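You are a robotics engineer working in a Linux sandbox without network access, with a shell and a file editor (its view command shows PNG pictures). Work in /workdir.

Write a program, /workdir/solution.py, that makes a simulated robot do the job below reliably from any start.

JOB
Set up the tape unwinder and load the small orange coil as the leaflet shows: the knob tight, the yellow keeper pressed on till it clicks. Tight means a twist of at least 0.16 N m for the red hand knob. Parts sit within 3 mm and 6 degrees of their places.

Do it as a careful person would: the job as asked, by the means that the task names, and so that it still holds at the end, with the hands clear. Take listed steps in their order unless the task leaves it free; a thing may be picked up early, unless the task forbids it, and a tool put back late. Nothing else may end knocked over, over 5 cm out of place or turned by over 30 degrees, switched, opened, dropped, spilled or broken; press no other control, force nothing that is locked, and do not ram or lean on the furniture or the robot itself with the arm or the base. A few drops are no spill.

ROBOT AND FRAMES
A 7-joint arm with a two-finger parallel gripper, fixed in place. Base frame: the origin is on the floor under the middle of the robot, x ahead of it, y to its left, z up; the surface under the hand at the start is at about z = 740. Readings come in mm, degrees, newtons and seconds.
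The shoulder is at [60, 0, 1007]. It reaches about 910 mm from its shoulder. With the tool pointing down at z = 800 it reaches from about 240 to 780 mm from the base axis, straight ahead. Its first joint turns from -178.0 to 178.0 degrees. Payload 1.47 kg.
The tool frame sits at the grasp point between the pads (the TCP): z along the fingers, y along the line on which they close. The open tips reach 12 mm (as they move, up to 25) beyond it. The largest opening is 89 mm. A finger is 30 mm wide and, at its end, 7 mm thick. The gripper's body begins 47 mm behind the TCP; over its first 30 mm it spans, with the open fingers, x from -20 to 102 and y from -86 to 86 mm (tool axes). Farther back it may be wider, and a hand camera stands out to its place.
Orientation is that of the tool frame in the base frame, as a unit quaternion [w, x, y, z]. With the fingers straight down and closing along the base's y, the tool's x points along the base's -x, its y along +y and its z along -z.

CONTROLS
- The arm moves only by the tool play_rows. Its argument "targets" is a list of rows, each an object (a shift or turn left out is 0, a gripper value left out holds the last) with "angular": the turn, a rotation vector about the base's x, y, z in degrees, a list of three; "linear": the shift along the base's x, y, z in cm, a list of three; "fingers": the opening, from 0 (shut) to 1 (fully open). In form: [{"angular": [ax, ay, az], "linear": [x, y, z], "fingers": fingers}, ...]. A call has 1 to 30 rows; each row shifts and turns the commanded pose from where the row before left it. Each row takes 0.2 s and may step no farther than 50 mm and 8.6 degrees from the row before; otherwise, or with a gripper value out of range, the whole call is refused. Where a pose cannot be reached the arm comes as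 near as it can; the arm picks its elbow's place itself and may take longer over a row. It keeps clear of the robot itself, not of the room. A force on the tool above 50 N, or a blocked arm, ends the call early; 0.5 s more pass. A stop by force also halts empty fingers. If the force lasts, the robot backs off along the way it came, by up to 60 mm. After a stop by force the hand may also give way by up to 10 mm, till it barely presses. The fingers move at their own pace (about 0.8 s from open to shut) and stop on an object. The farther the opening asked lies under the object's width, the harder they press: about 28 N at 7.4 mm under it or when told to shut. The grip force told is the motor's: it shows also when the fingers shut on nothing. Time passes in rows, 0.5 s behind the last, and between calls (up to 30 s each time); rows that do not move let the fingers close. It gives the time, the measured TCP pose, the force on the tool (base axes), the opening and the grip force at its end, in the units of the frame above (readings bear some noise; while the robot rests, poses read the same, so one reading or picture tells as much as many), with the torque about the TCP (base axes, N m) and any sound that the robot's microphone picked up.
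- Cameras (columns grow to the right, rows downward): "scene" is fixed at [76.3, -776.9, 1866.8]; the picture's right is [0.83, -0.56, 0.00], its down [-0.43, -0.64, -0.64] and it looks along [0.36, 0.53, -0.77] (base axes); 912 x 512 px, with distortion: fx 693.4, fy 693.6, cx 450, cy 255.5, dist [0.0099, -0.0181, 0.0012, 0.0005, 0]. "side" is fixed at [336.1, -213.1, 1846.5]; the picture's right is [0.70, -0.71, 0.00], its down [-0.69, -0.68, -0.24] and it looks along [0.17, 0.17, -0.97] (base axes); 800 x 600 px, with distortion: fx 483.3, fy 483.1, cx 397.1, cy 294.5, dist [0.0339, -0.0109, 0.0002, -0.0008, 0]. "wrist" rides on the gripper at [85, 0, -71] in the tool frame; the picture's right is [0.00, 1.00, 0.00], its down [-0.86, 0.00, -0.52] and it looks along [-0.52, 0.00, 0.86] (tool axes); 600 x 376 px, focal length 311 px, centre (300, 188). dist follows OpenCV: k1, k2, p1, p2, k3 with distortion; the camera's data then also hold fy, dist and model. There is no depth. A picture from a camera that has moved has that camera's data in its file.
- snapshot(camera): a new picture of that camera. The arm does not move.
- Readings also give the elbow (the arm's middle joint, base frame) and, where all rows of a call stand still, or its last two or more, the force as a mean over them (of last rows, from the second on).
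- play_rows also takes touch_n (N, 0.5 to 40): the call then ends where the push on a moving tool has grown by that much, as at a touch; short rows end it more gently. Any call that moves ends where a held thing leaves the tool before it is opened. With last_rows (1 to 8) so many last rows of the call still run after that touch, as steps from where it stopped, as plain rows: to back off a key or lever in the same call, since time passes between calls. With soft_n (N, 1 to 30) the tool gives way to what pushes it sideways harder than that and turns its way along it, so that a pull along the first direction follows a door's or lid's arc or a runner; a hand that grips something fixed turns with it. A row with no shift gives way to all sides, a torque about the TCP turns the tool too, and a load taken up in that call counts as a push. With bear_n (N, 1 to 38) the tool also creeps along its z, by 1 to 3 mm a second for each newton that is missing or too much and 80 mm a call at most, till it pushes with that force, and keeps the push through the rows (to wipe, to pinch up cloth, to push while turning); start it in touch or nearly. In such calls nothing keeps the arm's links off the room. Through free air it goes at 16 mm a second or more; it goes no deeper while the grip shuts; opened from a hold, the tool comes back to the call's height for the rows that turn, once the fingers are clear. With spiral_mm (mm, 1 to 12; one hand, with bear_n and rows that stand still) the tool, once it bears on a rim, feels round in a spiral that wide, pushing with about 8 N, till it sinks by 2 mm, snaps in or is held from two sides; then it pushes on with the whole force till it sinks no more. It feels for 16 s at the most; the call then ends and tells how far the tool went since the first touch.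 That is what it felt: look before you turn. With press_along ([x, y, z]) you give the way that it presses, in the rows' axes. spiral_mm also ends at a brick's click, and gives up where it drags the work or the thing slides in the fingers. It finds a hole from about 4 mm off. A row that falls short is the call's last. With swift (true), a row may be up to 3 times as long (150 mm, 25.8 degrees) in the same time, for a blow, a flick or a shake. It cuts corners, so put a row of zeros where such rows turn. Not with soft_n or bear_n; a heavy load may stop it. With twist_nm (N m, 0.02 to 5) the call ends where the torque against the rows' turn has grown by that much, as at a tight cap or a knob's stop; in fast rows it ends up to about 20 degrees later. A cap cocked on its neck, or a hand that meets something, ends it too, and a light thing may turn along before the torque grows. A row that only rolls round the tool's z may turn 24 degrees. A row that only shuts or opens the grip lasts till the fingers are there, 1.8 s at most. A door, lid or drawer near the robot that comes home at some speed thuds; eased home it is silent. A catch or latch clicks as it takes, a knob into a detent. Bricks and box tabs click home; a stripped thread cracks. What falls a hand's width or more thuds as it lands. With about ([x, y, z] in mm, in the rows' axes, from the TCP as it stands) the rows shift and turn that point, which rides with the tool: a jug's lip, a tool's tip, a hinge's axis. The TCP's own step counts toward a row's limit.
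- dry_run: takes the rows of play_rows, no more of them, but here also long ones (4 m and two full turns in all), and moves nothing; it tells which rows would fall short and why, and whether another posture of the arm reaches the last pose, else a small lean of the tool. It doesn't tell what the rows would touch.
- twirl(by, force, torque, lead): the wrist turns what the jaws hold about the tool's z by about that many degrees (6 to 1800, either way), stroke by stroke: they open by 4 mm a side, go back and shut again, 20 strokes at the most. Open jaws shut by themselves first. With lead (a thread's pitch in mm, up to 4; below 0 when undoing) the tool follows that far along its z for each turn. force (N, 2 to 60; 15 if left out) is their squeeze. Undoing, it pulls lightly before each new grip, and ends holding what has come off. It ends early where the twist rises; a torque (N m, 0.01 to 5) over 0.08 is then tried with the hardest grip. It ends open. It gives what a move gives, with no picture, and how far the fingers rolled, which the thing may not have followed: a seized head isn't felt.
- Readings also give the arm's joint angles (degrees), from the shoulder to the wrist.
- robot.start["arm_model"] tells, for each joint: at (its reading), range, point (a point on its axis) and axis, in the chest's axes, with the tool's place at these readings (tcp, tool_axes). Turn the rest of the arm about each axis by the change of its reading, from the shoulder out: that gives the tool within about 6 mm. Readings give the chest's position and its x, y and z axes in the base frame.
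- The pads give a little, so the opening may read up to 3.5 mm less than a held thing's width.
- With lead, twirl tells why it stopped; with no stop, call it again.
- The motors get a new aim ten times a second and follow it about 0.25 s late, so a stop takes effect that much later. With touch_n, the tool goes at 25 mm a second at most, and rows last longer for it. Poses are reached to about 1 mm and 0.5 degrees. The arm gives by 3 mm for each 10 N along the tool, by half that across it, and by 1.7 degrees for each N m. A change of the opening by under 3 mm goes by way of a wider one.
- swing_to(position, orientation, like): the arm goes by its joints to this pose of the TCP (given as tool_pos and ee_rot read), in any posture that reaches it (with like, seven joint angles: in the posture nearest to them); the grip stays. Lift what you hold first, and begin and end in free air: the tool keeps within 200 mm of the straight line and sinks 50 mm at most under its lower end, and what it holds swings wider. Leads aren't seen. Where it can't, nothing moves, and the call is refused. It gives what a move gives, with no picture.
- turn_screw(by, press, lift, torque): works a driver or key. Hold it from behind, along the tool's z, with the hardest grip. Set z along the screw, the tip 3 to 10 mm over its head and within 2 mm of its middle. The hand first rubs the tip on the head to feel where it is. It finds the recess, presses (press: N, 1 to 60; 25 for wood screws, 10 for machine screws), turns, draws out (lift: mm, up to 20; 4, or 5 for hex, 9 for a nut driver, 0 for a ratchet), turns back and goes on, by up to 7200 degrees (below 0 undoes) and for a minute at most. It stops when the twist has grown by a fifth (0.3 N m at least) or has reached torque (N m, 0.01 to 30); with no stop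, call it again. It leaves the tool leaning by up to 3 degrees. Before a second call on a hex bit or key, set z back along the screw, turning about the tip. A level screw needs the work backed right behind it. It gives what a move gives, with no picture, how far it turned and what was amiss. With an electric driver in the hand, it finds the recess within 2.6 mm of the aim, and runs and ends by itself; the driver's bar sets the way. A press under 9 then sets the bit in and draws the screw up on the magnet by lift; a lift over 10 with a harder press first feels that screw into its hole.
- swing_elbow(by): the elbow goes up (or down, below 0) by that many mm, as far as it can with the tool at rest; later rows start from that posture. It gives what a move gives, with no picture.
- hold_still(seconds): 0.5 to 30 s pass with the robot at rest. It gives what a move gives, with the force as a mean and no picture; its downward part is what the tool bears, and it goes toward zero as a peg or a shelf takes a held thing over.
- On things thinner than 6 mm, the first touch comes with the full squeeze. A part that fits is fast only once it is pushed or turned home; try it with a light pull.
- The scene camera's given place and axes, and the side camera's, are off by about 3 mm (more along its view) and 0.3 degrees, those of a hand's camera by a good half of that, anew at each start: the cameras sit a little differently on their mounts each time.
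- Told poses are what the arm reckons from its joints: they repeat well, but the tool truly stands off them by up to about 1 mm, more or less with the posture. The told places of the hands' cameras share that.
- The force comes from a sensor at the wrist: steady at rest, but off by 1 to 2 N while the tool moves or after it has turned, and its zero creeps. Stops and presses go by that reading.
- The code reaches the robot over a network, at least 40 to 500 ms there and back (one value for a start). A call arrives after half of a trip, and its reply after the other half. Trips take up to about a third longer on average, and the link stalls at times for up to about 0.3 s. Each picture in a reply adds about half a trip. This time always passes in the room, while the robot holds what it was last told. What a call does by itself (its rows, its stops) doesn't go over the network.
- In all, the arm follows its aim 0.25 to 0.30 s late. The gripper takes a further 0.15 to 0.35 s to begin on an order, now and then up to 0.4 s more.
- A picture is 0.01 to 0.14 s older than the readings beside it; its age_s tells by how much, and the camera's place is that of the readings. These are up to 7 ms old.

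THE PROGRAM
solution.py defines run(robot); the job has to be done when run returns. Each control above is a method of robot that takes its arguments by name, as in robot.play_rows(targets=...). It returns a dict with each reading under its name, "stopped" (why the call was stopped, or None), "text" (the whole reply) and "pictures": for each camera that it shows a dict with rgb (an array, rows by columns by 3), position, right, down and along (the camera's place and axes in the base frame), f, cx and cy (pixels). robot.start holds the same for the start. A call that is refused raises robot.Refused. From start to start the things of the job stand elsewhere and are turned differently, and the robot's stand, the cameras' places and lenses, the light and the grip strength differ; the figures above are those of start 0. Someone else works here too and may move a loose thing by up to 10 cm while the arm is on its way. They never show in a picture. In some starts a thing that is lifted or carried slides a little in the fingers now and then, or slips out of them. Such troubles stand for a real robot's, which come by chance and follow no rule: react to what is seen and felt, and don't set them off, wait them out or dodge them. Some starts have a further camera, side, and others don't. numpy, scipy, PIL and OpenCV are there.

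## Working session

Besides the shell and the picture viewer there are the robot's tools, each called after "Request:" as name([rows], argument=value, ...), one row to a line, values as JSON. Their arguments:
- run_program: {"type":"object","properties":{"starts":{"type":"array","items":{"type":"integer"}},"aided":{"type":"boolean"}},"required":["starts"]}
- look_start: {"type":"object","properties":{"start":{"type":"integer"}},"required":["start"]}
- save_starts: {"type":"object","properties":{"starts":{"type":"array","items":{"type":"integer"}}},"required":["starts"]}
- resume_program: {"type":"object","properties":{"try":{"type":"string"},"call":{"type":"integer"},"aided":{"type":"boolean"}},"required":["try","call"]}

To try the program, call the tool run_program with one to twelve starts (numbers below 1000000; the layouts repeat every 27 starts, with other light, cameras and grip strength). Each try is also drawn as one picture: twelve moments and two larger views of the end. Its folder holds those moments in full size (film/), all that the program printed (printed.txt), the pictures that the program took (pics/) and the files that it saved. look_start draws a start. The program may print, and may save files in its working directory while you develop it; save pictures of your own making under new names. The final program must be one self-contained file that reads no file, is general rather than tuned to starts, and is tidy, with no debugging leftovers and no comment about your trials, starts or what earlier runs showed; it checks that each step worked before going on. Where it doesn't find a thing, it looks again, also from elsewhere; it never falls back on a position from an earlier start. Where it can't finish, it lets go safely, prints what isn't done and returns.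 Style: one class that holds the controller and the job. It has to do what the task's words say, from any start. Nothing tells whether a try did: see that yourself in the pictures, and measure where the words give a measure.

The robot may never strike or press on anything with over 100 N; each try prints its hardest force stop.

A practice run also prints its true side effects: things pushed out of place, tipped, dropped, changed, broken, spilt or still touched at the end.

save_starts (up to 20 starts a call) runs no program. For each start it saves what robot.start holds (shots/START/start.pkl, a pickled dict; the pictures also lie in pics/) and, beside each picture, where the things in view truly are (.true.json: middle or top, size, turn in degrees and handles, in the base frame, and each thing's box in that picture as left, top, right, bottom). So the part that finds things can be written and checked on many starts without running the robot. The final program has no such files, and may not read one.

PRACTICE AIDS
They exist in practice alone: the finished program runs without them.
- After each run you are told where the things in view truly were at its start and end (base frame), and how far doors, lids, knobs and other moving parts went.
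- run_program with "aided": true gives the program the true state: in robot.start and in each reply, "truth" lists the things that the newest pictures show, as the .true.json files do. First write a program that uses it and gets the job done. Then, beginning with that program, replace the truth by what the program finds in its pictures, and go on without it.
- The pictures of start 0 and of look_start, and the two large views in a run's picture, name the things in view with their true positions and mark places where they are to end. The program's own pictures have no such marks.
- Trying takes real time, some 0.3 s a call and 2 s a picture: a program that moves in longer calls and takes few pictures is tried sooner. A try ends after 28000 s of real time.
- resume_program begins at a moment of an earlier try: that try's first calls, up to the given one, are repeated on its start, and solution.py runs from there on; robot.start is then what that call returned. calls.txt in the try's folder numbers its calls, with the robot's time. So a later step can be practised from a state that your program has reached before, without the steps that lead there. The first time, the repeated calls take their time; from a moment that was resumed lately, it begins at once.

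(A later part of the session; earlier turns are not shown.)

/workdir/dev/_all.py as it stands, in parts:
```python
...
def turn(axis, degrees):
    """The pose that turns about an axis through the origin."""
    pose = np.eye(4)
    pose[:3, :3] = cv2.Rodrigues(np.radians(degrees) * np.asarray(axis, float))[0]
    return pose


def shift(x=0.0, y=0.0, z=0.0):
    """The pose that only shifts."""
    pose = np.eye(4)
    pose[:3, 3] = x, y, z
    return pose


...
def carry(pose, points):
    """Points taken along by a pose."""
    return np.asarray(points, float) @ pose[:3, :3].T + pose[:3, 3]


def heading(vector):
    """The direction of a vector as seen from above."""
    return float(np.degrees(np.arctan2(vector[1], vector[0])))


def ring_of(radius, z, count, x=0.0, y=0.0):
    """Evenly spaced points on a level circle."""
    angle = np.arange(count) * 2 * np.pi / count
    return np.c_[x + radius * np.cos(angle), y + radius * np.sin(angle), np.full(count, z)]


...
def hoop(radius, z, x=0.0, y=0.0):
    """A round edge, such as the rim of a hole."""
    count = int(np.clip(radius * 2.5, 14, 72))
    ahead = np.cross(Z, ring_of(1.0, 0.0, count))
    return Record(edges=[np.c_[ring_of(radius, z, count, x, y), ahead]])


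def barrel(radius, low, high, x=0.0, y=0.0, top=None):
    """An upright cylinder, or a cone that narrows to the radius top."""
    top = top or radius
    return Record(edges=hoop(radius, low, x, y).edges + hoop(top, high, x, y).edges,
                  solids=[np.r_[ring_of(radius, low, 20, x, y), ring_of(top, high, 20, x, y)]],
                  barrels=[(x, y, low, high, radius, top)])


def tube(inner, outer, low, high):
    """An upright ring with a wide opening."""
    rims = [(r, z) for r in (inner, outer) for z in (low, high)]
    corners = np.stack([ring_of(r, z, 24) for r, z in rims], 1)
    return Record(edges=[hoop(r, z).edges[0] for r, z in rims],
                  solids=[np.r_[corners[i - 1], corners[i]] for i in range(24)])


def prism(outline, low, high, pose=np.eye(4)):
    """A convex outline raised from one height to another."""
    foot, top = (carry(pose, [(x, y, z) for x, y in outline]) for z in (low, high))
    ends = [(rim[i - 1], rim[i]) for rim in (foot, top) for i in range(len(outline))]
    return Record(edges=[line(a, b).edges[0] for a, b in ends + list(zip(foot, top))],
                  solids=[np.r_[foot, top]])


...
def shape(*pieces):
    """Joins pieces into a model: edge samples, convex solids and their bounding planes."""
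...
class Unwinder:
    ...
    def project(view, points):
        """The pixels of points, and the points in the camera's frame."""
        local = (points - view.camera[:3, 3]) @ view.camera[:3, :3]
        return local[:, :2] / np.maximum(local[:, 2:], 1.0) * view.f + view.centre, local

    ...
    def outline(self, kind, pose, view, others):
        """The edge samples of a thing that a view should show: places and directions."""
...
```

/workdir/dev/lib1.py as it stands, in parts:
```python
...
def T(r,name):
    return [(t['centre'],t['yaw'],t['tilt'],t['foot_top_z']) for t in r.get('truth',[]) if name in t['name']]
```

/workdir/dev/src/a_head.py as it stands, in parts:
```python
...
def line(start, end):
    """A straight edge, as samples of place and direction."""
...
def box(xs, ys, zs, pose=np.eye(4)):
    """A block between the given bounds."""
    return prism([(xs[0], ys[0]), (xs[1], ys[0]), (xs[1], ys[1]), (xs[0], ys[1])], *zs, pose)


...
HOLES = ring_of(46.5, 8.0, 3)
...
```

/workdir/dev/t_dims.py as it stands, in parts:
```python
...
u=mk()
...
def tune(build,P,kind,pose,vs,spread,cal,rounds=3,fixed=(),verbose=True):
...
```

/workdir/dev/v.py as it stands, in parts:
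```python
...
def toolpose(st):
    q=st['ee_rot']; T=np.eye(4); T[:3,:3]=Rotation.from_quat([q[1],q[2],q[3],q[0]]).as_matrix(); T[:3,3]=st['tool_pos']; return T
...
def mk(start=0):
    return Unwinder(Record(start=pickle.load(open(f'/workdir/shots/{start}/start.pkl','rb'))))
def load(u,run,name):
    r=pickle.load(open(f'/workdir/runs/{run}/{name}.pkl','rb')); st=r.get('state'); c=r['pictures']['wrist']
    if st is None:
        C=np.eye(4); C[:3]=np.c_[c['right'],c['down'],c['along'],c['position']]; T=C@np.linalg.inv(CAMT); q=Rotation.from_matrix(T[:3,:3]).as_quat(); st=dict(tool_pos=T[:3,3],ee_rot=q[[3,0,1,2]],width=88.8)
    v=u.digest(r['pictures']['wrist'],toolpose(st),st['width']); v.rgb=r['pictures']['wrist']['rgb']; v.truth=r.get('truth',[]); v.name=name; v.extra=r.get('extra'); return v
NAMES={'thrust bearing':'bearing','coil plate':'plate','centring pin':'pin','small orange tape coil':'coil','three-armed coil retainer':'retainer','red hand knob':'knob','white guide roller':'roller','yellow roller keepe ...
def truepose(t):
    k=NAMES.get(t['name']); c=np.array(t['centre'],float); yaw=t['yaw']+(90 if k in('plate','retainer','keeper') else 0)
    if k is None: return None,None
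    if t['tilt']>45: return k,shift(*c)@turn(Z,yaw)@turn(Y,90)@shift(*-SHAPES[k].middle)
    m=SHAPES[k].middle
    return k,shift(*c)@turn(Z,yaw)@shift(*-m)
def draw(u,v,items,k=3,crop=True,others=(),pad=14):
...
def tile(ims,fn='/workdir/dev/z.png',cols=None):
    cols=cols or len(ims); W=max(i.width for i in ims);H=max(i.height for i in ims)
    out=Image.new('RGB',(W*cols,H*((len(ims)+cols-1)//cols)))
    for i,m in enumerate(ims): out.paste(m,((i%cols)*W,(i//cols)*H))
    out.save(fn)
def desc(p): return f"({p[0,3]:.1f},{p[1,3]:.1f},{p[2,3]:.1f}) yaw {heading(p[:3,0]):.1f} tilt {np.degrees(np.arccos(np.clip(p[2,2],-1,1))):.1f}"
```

```bash
cd /workdir/dev; cat > t_dims2.py <<'E'
from t_dims import *
import os
u.mount=np.array([0.58,-0.09,-2.06,-0.13,0.01,-0.08])
names=[('005_start0',os.path.basename(f)[:-4]) for f in sorted(glob.glob('../runs/005_start0/*.pkl'))]+[('006_start0',n) for n in ('cal-135','cal-45','cal45','cal135')]
allv=[load(u,*n) for n in names]
tr={}
for f in glob.glob('../shots/0/pics/*.true.json'):
    for t in json.load(open(f))['things']: tr[(t['name'],tuple(t['centre']))]=t
def near(kind,p,maxd=260): return [v for v in allv if np.linalg.norm(v.camera[:3,3]-p[:3,3])<maxd and u.outline(kind,p,v,())[2]>.7]
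def tp(kind,i=0): return [truepose(t)[1] for k,t in sorted(tr.items()) if NAMES.get(t['name'])==kind][i]
B={
'pin':(lambda r,pr,z0,z1,z2,h,tr,br: shape(barrel(pr,0,z0),barrel(br,z0,z1,top=r),barrel(r,z1,z2),barrel(r,z2,h,top=tr)),dict(r=7,pr=3.75,z0=7,z1=9.6,z2=27,h=34,tr=4,br=6)),
'roller':(lambda r,h,hr: shape(barrel(r,0,h),hoop(hr,h)),dict(r=12,h=30,hr=3.25)),
'bearing':(lambda r,h,hr,z1,z2,r2: shape(barrel(r,0,z1),barrel(r2,z1,z2),barrel(r,z2,h),hoop(hr,h)),dict(r=21,h=16,hr=6.25,z1=5,z2=11,r2=19.5)),
'keeper':(lambda a,b,h,hr,hx: shape(box((-a,a),(-b,b),(0,h)),*(hoop(hr,h,x) for x in(-hx,hx))),dict(a=26,b=11,h=14,hr=3.25,hx=12.5)),
'knob':(lambda r,s,h,hr: shape(prism([carry(turn(Z,60*i+k*s*2),r*X)[:2] for i in range(6) for k in(-1,1)],0,h),hoop(hr,h)),dict(r=18.9,s=4,h=18,hr=4)),
'plate':(lambda r,t,hr,h,br,pr,pR: shape(barrel(r,0,t),barrel(hr,t,h),hoop(br,h),*(hoop(pr,t,x,y) for x,y,_ in ring_of(pR,0,3))),dict(r=100,t=8,hr=16,h=36,br=6.25,pr=4,pR=46.5)),
'coil':(lambda ri,ro,h: shape(tube(ri,ro,0,h)),dict(ri=55,ro=86,h=22)),
'retainer':(lambda r,h,br,L,w,t: shape(barrel(r,0,h),hoop(br,h),*(box((10,L),(-w,w),(0,t),turn(Z,a)) for a in(0,120,240))),dict(r=15,h=18,br=6.25,L=85,w=9,t=4)),
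'strip':(lambda a,b,h,hr,hx: shape(box((-a,a),(-b,b),(0,h)),*(hoop(hr,h,x) for x in(-hx,0,hx))),dict(a=70,b=15,h=14,hr=4,hx=45)),
}
ims=[]
for kind,(b,P) in B.items():
    p=shift(480,-305,740)@turn(Z,90) if kind=='strip' else tp(kind)
    vs=near(kind,p,330)
    for i in range(2): p=u.fit(kind,p,vs,(10,10,0,0,0,12 if kind in('strip','knob','keeper','retainer','plate') else 0)).pose
    print(kind,len(vs),'truth',desc(tp(kind)) if kind!='strip' else '')
    p=tune(b,P,kind,p,vs,(2,2,0,0,0,2 if kind in('strip','knob','keeper','retainer','plate') else 0),False,4,verbose=False)
    v=min(vs,key=lambda v:np.linalg.norm(v.camera[:3,3]-p[:3,3])); ims.append(draw(u,v,[(kind,p)],400,pad=8))
tile(ims,cols=5)
E
time python3 t_dims2.py
```

```text
pin 3 truth (425.0,-166.0,740.0) yaw 95.0 tilt 0.0
pin (425.9,-167.2,740.0) yaw 95.0 tilt 0.0 0.675 [ 0.58 -0.09 -2.06 -0.13  0.01 -0.08] {'r': 6.73, 'pr': 3.1, 'z0': 5.42, 'z1': 6.86, 'z2': 26.64, 'h': 33.07, 'tr': 3.97, 'br': 5.5}
roller 2 truth (427.0,-246.0,740.0) yaw -2.0 tilt 0.0
roller (426.8,-248.0,740.0) yaw -2.0 tilt 0.0 0.79 [ 0.58 -0.09 -2.06 -0.13  0.01 -0.08] {'r': 12.09, 'h': 29.95, 'hr': 3.12}
bearing 4 truth (711.0,22.0,740.0) yaw 94.0 tilt 0.0
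bearing (711.8,19.9,740.0) yaw 94.0 tilt 0.0 0.627 [ 0.58 -0.09 -2.06 -0.13  0.01 -0.08] {'r': 20.94, 'h': 16.33, 'hr': 6.16, 'z1': 5.33, 'z2': 10.83, 'r2': 20.6}
keeper 2 truth (412.0,-65.0,740.0) yaw -62.0 tilt 0.0
keeper (412.5,-66.7,740.0) yaw -61.9 tilt 0.0 0.836 [ 0.58 -0.09 -2.06 -0.13  0.01 -0.08] {'a': 25.92, 'b': 10.71, 'h': 13.62, 'hr': 3.23, 'hx': 12.8}
knob 2 truth (664.0,143.0,740.0) yaw 165.0 tilt 0.0
knob (665.8,141.0,740.0) yaw 165.3 tilt 0.0 0.582 [ 0.58 -0.09 -2.06 -0.13  0.01 -0.08] {'r': 18.83, 's': 3.17, 'h': 17.91, 'hr': 4.0}
plate 2 truth (459.0,257.0,740.0) yaw -107.0 tilt 0.0
plate (460.9,255.8,740.0) yaw -107.2 tilt 0.0 0.831 [ 0.58 -0.09 -2.06 -0.13  0.01 -0.08] {'r': 100.25, 't': 7.82, 'hr': 15.99, 'h': 35.78, 'br': 6.12, 'pr': 4.11, 'pR': 47.12}
coil 2 truth (684.0,-241.0,740.0) yaw -85.0 tilt 0.0
coil (685.3,-242.8,740.0) yaw -85.0 tilt 0.0 0.81 [ 0.58 -0.09 -2.06 -0.13  0.01 -0.08] {'ri': 56.32, 'ro': 85.69, 'h': 21.79}
retainer 1 truth (692.1,369.1,740.0) yaw 31.0 tilt 0.0
retainer (694.4,367.6,740.0) yaw 30.7 tilt 0.0 0.83 [ 0.58 -0.09 -2.06 -0.13  0.01 -0.08] {'r': 14.92, 'h': 18.02, 'br': 6.15, 'L': 81.84, 'w': 8.21, 't': 3.83}
strip 2 truth 
strip (480.0,-301.5,740.0) yaw 89.8 tilt 0.0 0.689 [ 0.58 -0.09 -2.06 -0.13  0.01 -0.08] {'a': 70.17, 'b': 15.91, 'h': 13.95, 'hr': 4.4, 'hx': 45.15}
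real	0m8.358s
user	0m8.668s
sys	0m0.355s
```

View /workdir/dev/z.png

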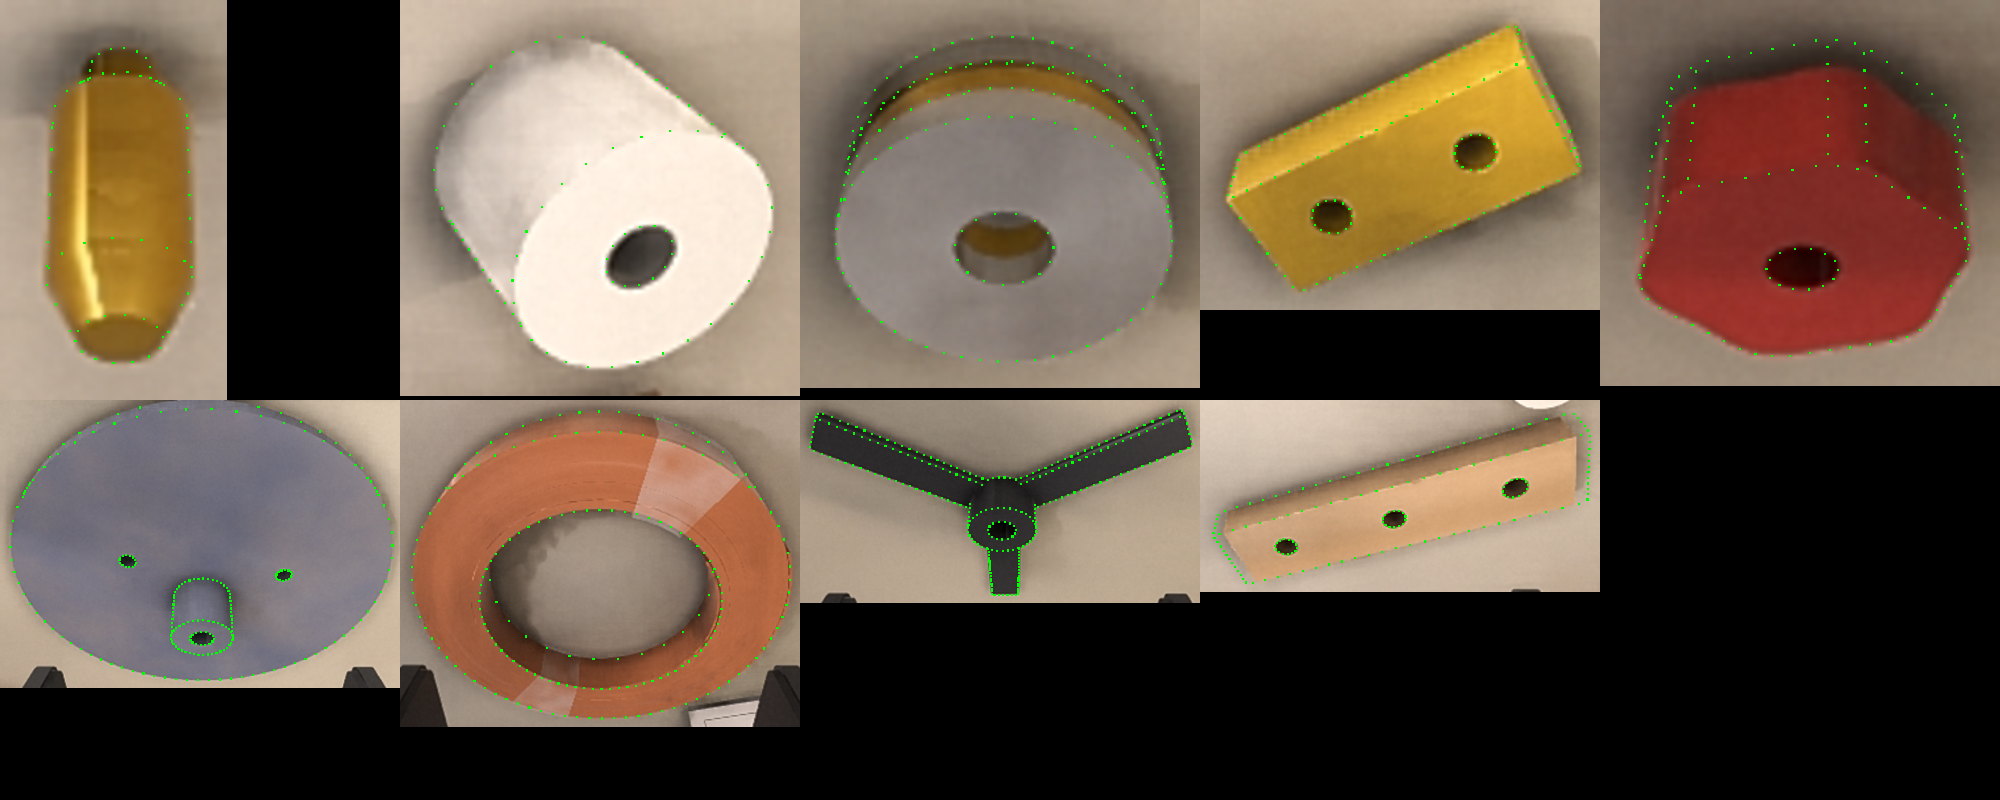

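```bash
cd /workdir/dev; cat > t_dims3.py <<'E'
from t_dims import *
import os
u.mount=np.array([0.58,-0.09,-2.06,-0.13,0.01,-0.08])
def many(run): return [load(u,run,os.path.basename(f)[:-4]) for f in sorted(glob.glob(f'../runs/{run}/*.pkl')) if 'wrist' in pickle.load(open(f,'rb')).get('pictures',{})]
allv=many('005_start0')+many('006_start0')
def near(kind,p,maxd=260,vs=allv): return [v for v in vs if np.linalg.norm(v.camera[:3,3]-p[:3,3])<maxd and u.outline(kind,p,v,())[2]>.7]
ims=[]
p=shift(665.8,141,740)@turn(Z,165)
vs=near('knob',p,330)+[v for v in many('010_start0') if v.name=='knob_pre']
p=tune(lambda r,s,h,hr,z0: shape(prism([carry(turn(Z,60*i+k*s*2),r*X)[:2] for i in range(6) for k in(-1,1)],z0,h),hoop(hr,h),barrel(8,0,z0)),dict(r=18.9,s=3,h=18,hr=4,z0=4),'knob',p,vs,(2,2,0,0,0,2),False,4,verbose=False)
p=shift(480,-301.5,740)@turn(Z,90); vs=near('strip',p,330)
p=tune(lambda a,b,h,hr,hx: shape(box((-a,a),(-b,b),(0,h)),*(hoop(hr,h,x) for x in(-hx,0,hx))),dict(a=65,b=16,h=14,hr=4.4,hx=45),'strip',p,vs,(2,2,0,0,0,2),False,4,verbose=False)
pin=lambda r,pr,z0,z2,h,tr: shape(barrel(pr,0,z0),barrel(r,z0,z2),barrel(r,z2,h,top=tr))
for xy in [(425.9,-167.2),(563,-177.5),(635,-395)]:
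    p=shift(*xy,740); vs=near('pin',p,300)
    if vs: p=tune(pin,dict(r=7,pr=3.5,z0=7,z2=27,h=33.5,tr=4),'pin',p,vs,(2,2,0,0,0,0),False,4,verbose=False); print(len(vs))
# fingers
for run,n in (('005_start0','roller_a'),('006_start0','shut'),('007_start0','pin_held'),('010_start0','knob_held')):
    v=load(u,run,n); SHAPES['f']=v.fingers; keep=v.fingers; v.fingers=shape(box((0,1),(0,1),(-900,-899))); ims.append(draw(u,v,[('f',v.tool)],1.5,crop=False))
tile(ims,cols=2)
E
time python3 t_dims3.py
```

```text
knob (665.6,141.1,740.0) yaw 165.2 tilt 0.0 0.715 [ 0.58 -0.09 -2.06 -0.13  0.01 -0.08] {'r': 18.98, 's': 2.99, 'h': 17.91, 'hr': 4.02, 'z0': 5.33}
strip (480.2,-301.6,740.0) yaw 89.8 tilt 0.0 0.833 [ 0.58 -0.09 -2.06 -0.13  0.01 -0.08] {'a': 65.88, 'b': 15.94, 'h': 13.85, 'hr': 4.4, 'hx': 45.2}
pin (425.8,-167.2,740.0) yaw -0.0 tilt 0.0 0.697 [ 0.58 -0.09 -2.06 -0.13  0.01 -0.08] {'r': 6.77, 'pr': 3.0, 'z0': 6.95, 'z2': 26.8, 'h': 33.26, 'tr': 3.88}
2
pin (563.0,-177.3,740.0) yaw -0.0 tilt 0.0 0.596 [ 0.58 -0.09 -2.06 -0.13  0.01 -0.08] {'r': 6.7, 'pr': 3.06, 'z0': 7.13, 'z2': 25.65, 'h': 33.19, 'tr': 3.92}
4
pin (634.9,-395.4,740.0) yaw 0.0 tilt 0.0 0.641 [ 0.58 -0.09 -2.06 -0.13  0.01 -0.08] {'r': 6.78, 'pr': 3.01, 'z0': 7.17, 'z2': 27.24, 'h': 33.52, 'tr': 3.8}
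3
real	0m5.421s
user	0m5.217s
sys	0m0.308s
```

View /workdir/dev/z.png

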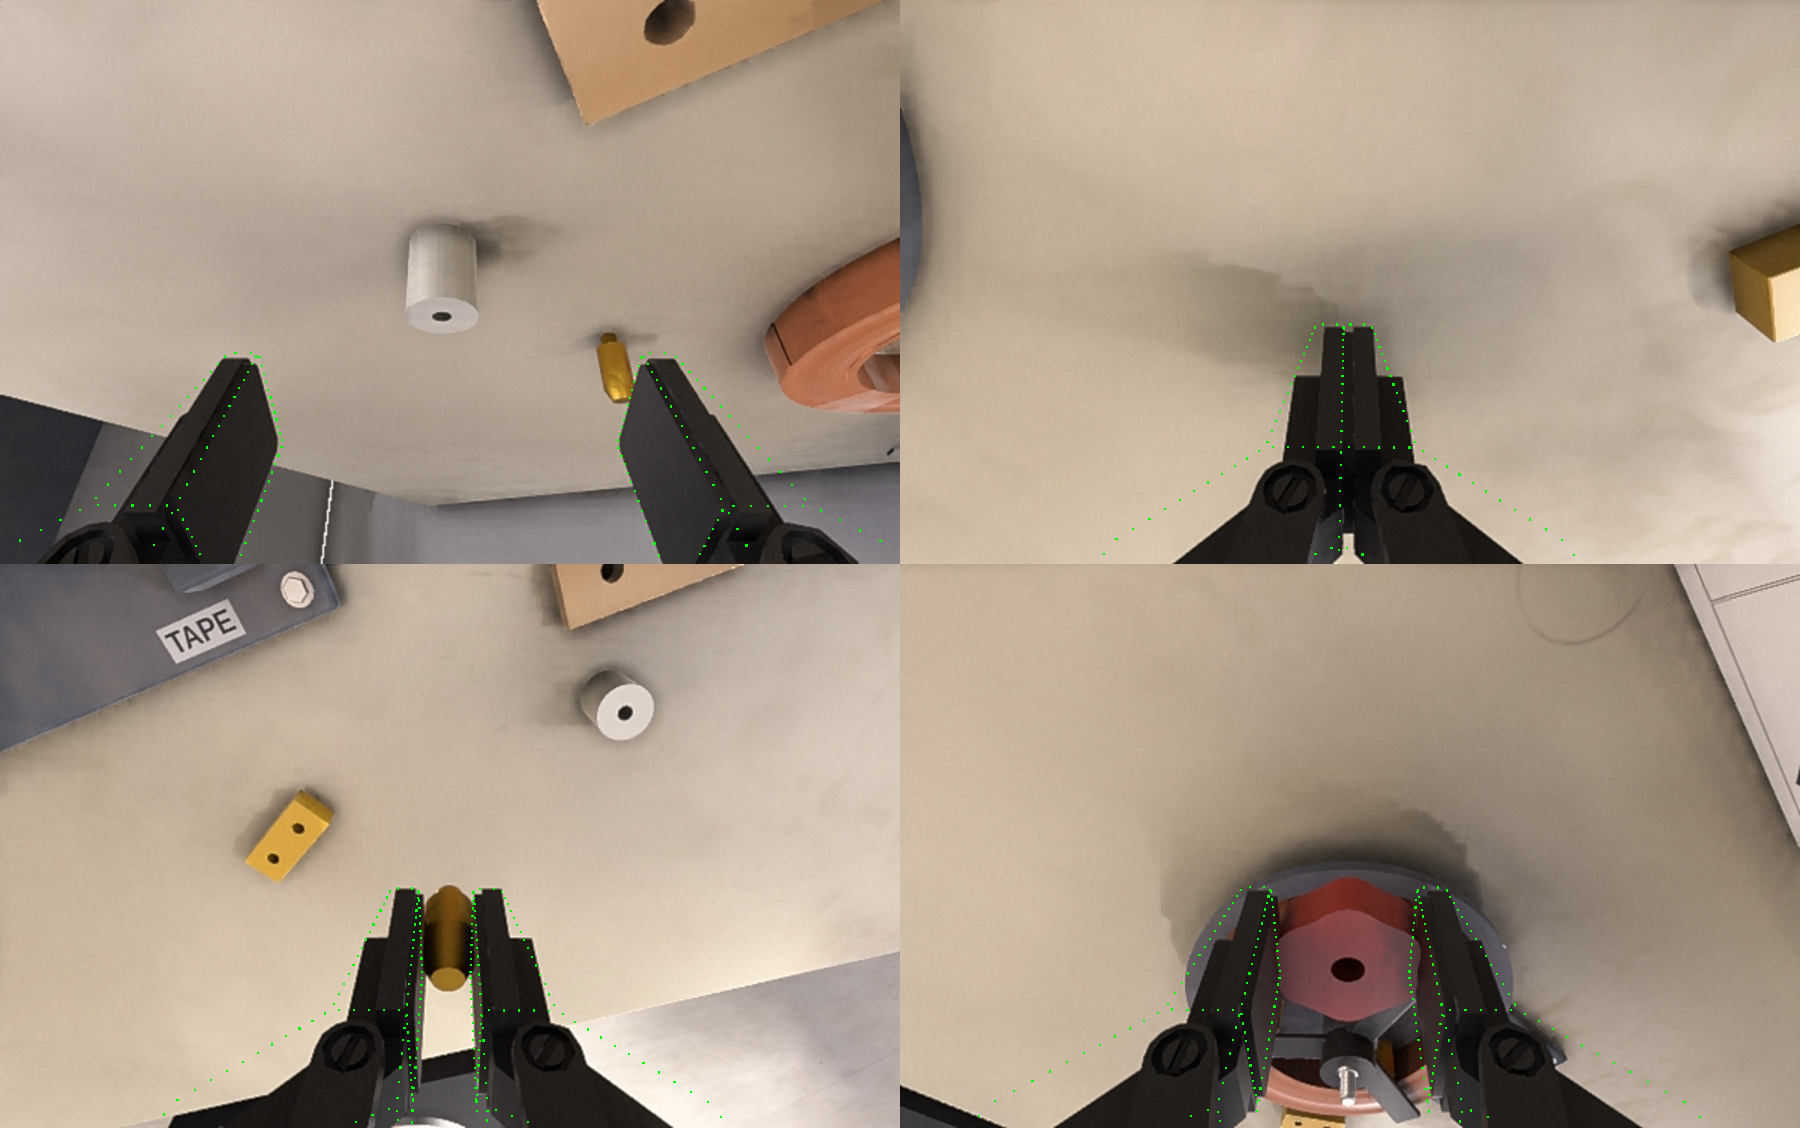

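```bash
cd /workdir/dev; python3 - <<'E'
s=open('src/a_head.py').read()
i=s.index('HOLES =')
s=s[:i]+'''HOLES = ring_of(47.0, 8.0, 3)
POSTS = np.array([(12.5, -150.0, 32.0), (-12.5, -150.0, 32.0)])
LOBES = [carry(turn(Z, 60 * i + side), 19 * X)[:2] for i in range(6) for side in (-6, 6)]
LABEL = [(-50, -143, 12), (-36, -143, 12), (-36, -107, 12), (-50, -107, 12)]

# Each model stands on z = 0; the base has its origin under the spindle.
SHAPES = {
    "base": shape(box((-54, 54), (-183.7, 58.7), (0, 12)), box((-29, 29), (-166, -134), (12, 32)),
                  barrel(6, 12, 81.5), barrel(4, 81.5, 97.5),
                  *(barrel(3, 32, 71.5, x, y) for x, y, _ in POSTS),
                  *(line(LABEL[i - 1], LABEL[i]) for i in range(4)),
                  *(hoop(6.7, 13, x, y) for x in (-42.5, 42.5) for y in (-172, 47))),
    "leaflet": shape(box((0, 300), (-210, 210), (-4, 0), turn(Y, -60))),
    "strip": shape(box((-66, 66), (-16, 16), (0, 14)), *(hoop(4.4, 14, x) for x in (-45, 0, 45))),
    "bearing": shape(barrel(21, 0, 16), hoop(21, 11), hoop(21, 5.3), hoop(6.2, 16)),
    "plate": shape(barrel(100, 0, 8), barrel(16, 8, 36), hoop(6.2, 36),
                   *(hoop(4, z, x, y) for x, y, z in HOLES)),
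    "pin": shape(barrel(3.2, 0, 7), barrel(6.85, 7, 27), barrel(6.85, 27, 33.5, top=3.9)),
    "coil": shape(tube(56, 86, 0, 22)),
    "retainer": shape(barrel(15, 0, 18), hoop(6.2, 18),
                      *(box((10, 82), (-8, 8), (0, 4), turn(Z, a)) for a in (0, 120, 240))),
    "knob": shape(barrel(8, 0, 5.3), prism(LOBES, 5.3, 18), hoop(4, 18)),
    "roller": shape(barrel(12, 0, 30), hoop(3.2, 30), hoop(3.2, 0)),
    "keeper": shape(box((-26, 26), (-11, 11), (0, 14)),
                    *(hoop(3.2, z, x) for x in (-12.5, 12.5) for z in (0, 14))),
}

'''
open('src/a_head.py','w').write(s)
E
python3 - <<'E'
import pickle,json,glob,numpy as np
for s in (0,1,27,28,16):
    d=pickle.load(open(f'/workdir/shots/{s}/start.pkl','rb')); print(s,d['ee_rot'],d['tool_pos'],d['chest position'])
    th={}
    for f in glob.glob(f'/workdir/shots/{s}/pics/*.true.json'):
        for t in json.load(open(f))['things']: th[(t['name'],tuple(t['centre']))]=t
    print('  ',[ (t['name'],t['centre'],t['size'],t['yaw'],t['tilt'],t['foot_top_z']) for k,t in sorted(th.items()) if 'leaf' in k[0] or 'knob' in k[0] or 'base' in k[0] or 'unw' in k[0]])
print(set(k[0] for k in th))
E
python3 - <<'E'
import sys; sys.path.insert(0,'/workdir/dev')
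from v import *
for s in range(0,40,8):
    _s=pickle.load(open(f'/workdir/shots/{s}/start.pkl','rb')); c=_s['pictures']['wrist']; C=np.eye(4); C[:3]=np.c_[c['right'],c['down'],c['along'],c['position']]; M=np.linalg.inv(toolpose(_s))@C
    print(M[:3,3],np.round(M[:3,2],4).tolist(),np.round(M[:3,0],4).tolist())
E
grep -i -m3 "leaf\|card" /workdir/runs/012_start16/*.txt | cut -c1-300
```

```text
0 [0.001, 0.001, 1.0, 0.0] [468.9, 7.6, 1052.1] [-0.1, -0.2, 1007.0]
   [('red hand knob', [664.0, 143.0, 749.0], [37.0, 37.0, 18.0], 165.0, 0, [740.0, 758.0])]
1 [-0.001, -0.002, 1.0, -0.001] [270.2, -270.2, 1021.2] [-0.0, -0.2, 1006.9]
   [('red hand knob', [379.0, -6.0, 749.0], [37.0, 37.0, 18.0], -106.0, 0, [740.0, 758.0])]
27 [0.0, 0.001, 1.0, 0.001] [420.2, 7.5, 1072.6] [0.1, -0.1, 1007.0]
   [('red hand knob', [664.0, 143.0, 749.0], [37.0, 37.0, 18.0], 165.0, 0, [740.0, 758.0])]
28 [0.001, -0.001, 1.0, 0.0] [373.7, -59.3, 1129.1] [-0.0, 0.2, 1006.9]
   [('red hand knob', [379.0, -6.0, 749.0], [37.0, 37.0, 18.0], -106.0, 0, [740.0, 758.0])]
16 [0.0, -0.001, 1.0, 0.0] [446.6, -120.3, 1020.8] [0.2, -0.0, 1006.9]
   [('red hand knob', [719.0, -265.0, 749.0], [37.0, 37.0, 18.0], 6.0, 0, [740.0, 758.0])]
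{'small orange tape coil', 'coil plate', 'centring pin', 'three-armed coil retainer', 'white guide roller', 'red hand knob', 'thrust bearing', 'yellow roller keeper'}
[ 84.46  -0.77 -69.97] [-0.5169, 0.0007, 0.856] [0.0002, 1.0, -0.0009]
[ 84.96   0.84 -70.27] [-0.5179, -0.0007, 0.8554] [0.0023, 1.0, 0.0022]
[ 85.7   -0.53 -70.  ] [-0.517, 0.0011, 0.8559] [-0.0006, 1.0, -0.0016]
[ 84.6   1.  -69.5] [-0.5162, -0.0001, 0.8564] [0.0008, 1.0, 0.0007]
[ 86.1    0.04 -70.2 ] [-0.5163, -0.0033, 0.8564] [-0.0012, 1.0, 0.0032]
```

```bash
cd /workdir/dev; python3 - <<'E'
from v import *
import os
for run in ['006_start0','008_start0','011_start0','012_start16','012_start8','012_start24']:
    o=[]
    for f in sorted(glob.glob(f'../runs/{run}/*.pkl')):
        r=pickle.load(open(f,'rb'))
        if 'wrist' not in r.get('pictures',{}) or 'state' not in r: continue
        c=r['pictures']['wrist']; C=np.eye(4); C[:3]=np.c_[c['right'],c['down'],c['along'],c['position']]; M=np.linalg.inv(toolpose(r['state']))@C
        o.append(np.r_[M[:3,3],M[0,2]*57.3/.856+34.6,M[1,2]*57.3,M[0,0]*57.3])
    o=np.array(o); print(run,len(o),np.median(o,0),o.std(0))
print(r['text'],r['taken'])
E
```

```text
006_start0 10 [ 85.13   0.48 -69.84   0.03   0.02   0.05] [0.56 0.59 0.18 0.05 0.04 0.05]
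008_start0 19 [ 85.4    0.66 -70.     0.01  -0.01   0.02] [0.57 0.33 0.14 0.03 0.03 0.02]
011_start0 13 [ 85.56   0.7  -69.96   0.04  -0.02   0.03] [0.25 0.28 0.57 0.05 0.04 0.02]
012_start16 5 [ 84.54   0.7  -70.33  -0.07  -0.07  -0.04] [0.44 0.19 0.32 0.06 0.08 0.04]
012_start8 5 [ 84.73  -0.68 -70.38   0.08   0.03   0.09] [0.22 0.15 0.28 0.05 0.06 0.05]
012_start24 5 [ 85.01  -1.1  -69.57  -0.05   0.1    0.09] [0.44 0.37 0.22 0.03 0.08 0.07]
taken 
```

```bash
cd /workdir/dev; python3 - <<'E'
from v import *
import os
for run in ['006_start0','008_start0','012_start24']:
    for f in sorted(glob.glob(f'../runs/{run}/*.pkl'))[:12]:
        r=pickle.load(open(f,'rb'))
        if 'wrist' not in r.get('pictures',{}) or 'state' not in r: continue
        c=r['pictures']['wrist']; T=toolpose(r['state'])
        print(run[-7:],os.path.basename(f)[:-4].ljust(10),T[:3,3].round(0),round(heading(T[:3,0])),c['position']-carry(T,[85,0,-70]))
for s in (0,24,27):
    r=pickle.load(open(f'/workdir/shots/{s}/start.pkl','rb')); c=r['pictures']['wrist']; T=toolpose(r); print(s,c['position']-carry(T,[85,0,-70]), np.array(r['arm_model']['tcp'])+r['chest position']-T[:3,3])
E
```

```text
_start0 cal-135    [560. -40. 931.] -135 [ 0.43 -1.   -0.06]
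_start0 cal-45     [560. -40. 931.] -45 [ 0.57 -0.81 -0.16]
_start0 cal135     [560. -40. 930.] 135 [ 0.31 -0.62 -0.16]
_start0 cal45      [560. -40. 930.] 45 [ 0.34 -0.77 -0.06]
_start0 held0      [711.  22. 769.] 90 [ 0.34 -0.7  -0.32]
_start0 held1      [561.  40. 900.] 0 [ 0.44 -0.62  0.03]
_start0 held2      [561.  39. 870.] 0 [ 0.24 -0.86  0.33]
_start0 held3      [561.  40. 791.] 0 [ 0.68 -0.92 -0.34]
_start0 pre        [711.  22. 800.] 90 [ 0.14 -0.6  -0.22]
_start0 shut       [380.  60. 775.] 0 [ 0.02 -0.92 -0.16]
_start0 pin_after0 [548.  -5. 900.] 75 [ 0.35 -0.65  0.1 ]
_start0 pin_after1 [606.  51. 900.] 14 [ 0.34 -0.65 -0.02]
_start0 pin_after2 [528.  73. 900.] -44 [ 0.14 -0.76 -0.05]
_start0 pin_in0    [548.  -7. 809.] 75 [ 0.45 -0.85  0.1 ]
_start0 pin_in1    [605.  52. 810.] 14 [ 0.24 -0.95 -0.32]
_start0 pin_in2    [528.  73. 809.] -44 [ 0.48 -0.69 -0.01]
_start0 pin_over0  [548.  -5. 845.] 75 [ 0.25 -0.95  0.1 ]
_start0 pin_over1  [606.  52. 845.] 14 [ 0.3  -0.87 -0.05]
_start0 pin_over2  [528.  73. 845.] -45 [ 0.29 -1.05  0.23]
_start0 pin_pre0   [ 424. -166.  830.] -20 [ 0.27 -0.54  0.03]
_start0 pin_pre1   [ 563. -175.  830.] -90 [ 0.4  -1.1  -0.16]
_start0 pin_pre2   [ 634. -394.  830.] -20 [ 0.46 -0.73 -0.19]
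start24 n0         [ 452. -276.  929.] -35 [ 0.68  0.87 -0.32]
start24 n1         [532.  84. 929.] 10 [ 0.68  0.57 -0.45]
start24 s0         [ 381. -383. 1110.] -50 [ 0.83  1.35 -0.2 ]
start24 s1         [ 543. -129. 1110.] -15 [ 0.25  1.08 -0.54]
start24 s2         [ 513.  212. 1110.] 25 [-0.03  0.72 -0.37]
0 [ 0.54 -0.77 -0.03] [ 0.1 -0.4  0. ]
24 [ 0.4  1.  -0.5] [ 0.  -0.3  0. ]
27 [-1.1   0.47 -0.2 ] [ 0.2  0.1 -0.2]
```

```bash
cd /workdir/dev; python3 - <<'E'
from v import *
u=mk(); ims=[[],[]]
for s in (2,4,6,8,9,11,16,18,21,22,23,24):
    vs=[load(u,f'012_start{s}',n) for n in('s0','s1','s2')]
    tr={(t['name'],tuple(t['centre'])):t for v in vs for t in v.truth}
    for j,kind in enumerate(('roller','bearing')):
        c=[]
        for t in tr.values():
            k,p=truepose(t)
            if k!=kind: continue
            for v in vs:
                if u.outline(k,p,v,())[2]>.95:
                    x,y=u.project(v,p[None,:3,3]+[0,0,15])[0][0].astype(int)
                    if 24<x<576 and 24<y<352: c.append(Image.fromarray(v.rgb[y-24:y+24,x-24:x+24]).resize((120,120),Image.BICUBIC))
        c+=[Image.new('RGB',(120,120))]*3
        ims[j].append(c[:3 if j==0 else 2])
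tile([ims[0][s][i] for i in range(3) for s in range(12)]+[ims[1][s][i] for i in range(2) for s in range(12)],cols=12)
E
```

```text
(no output)
```

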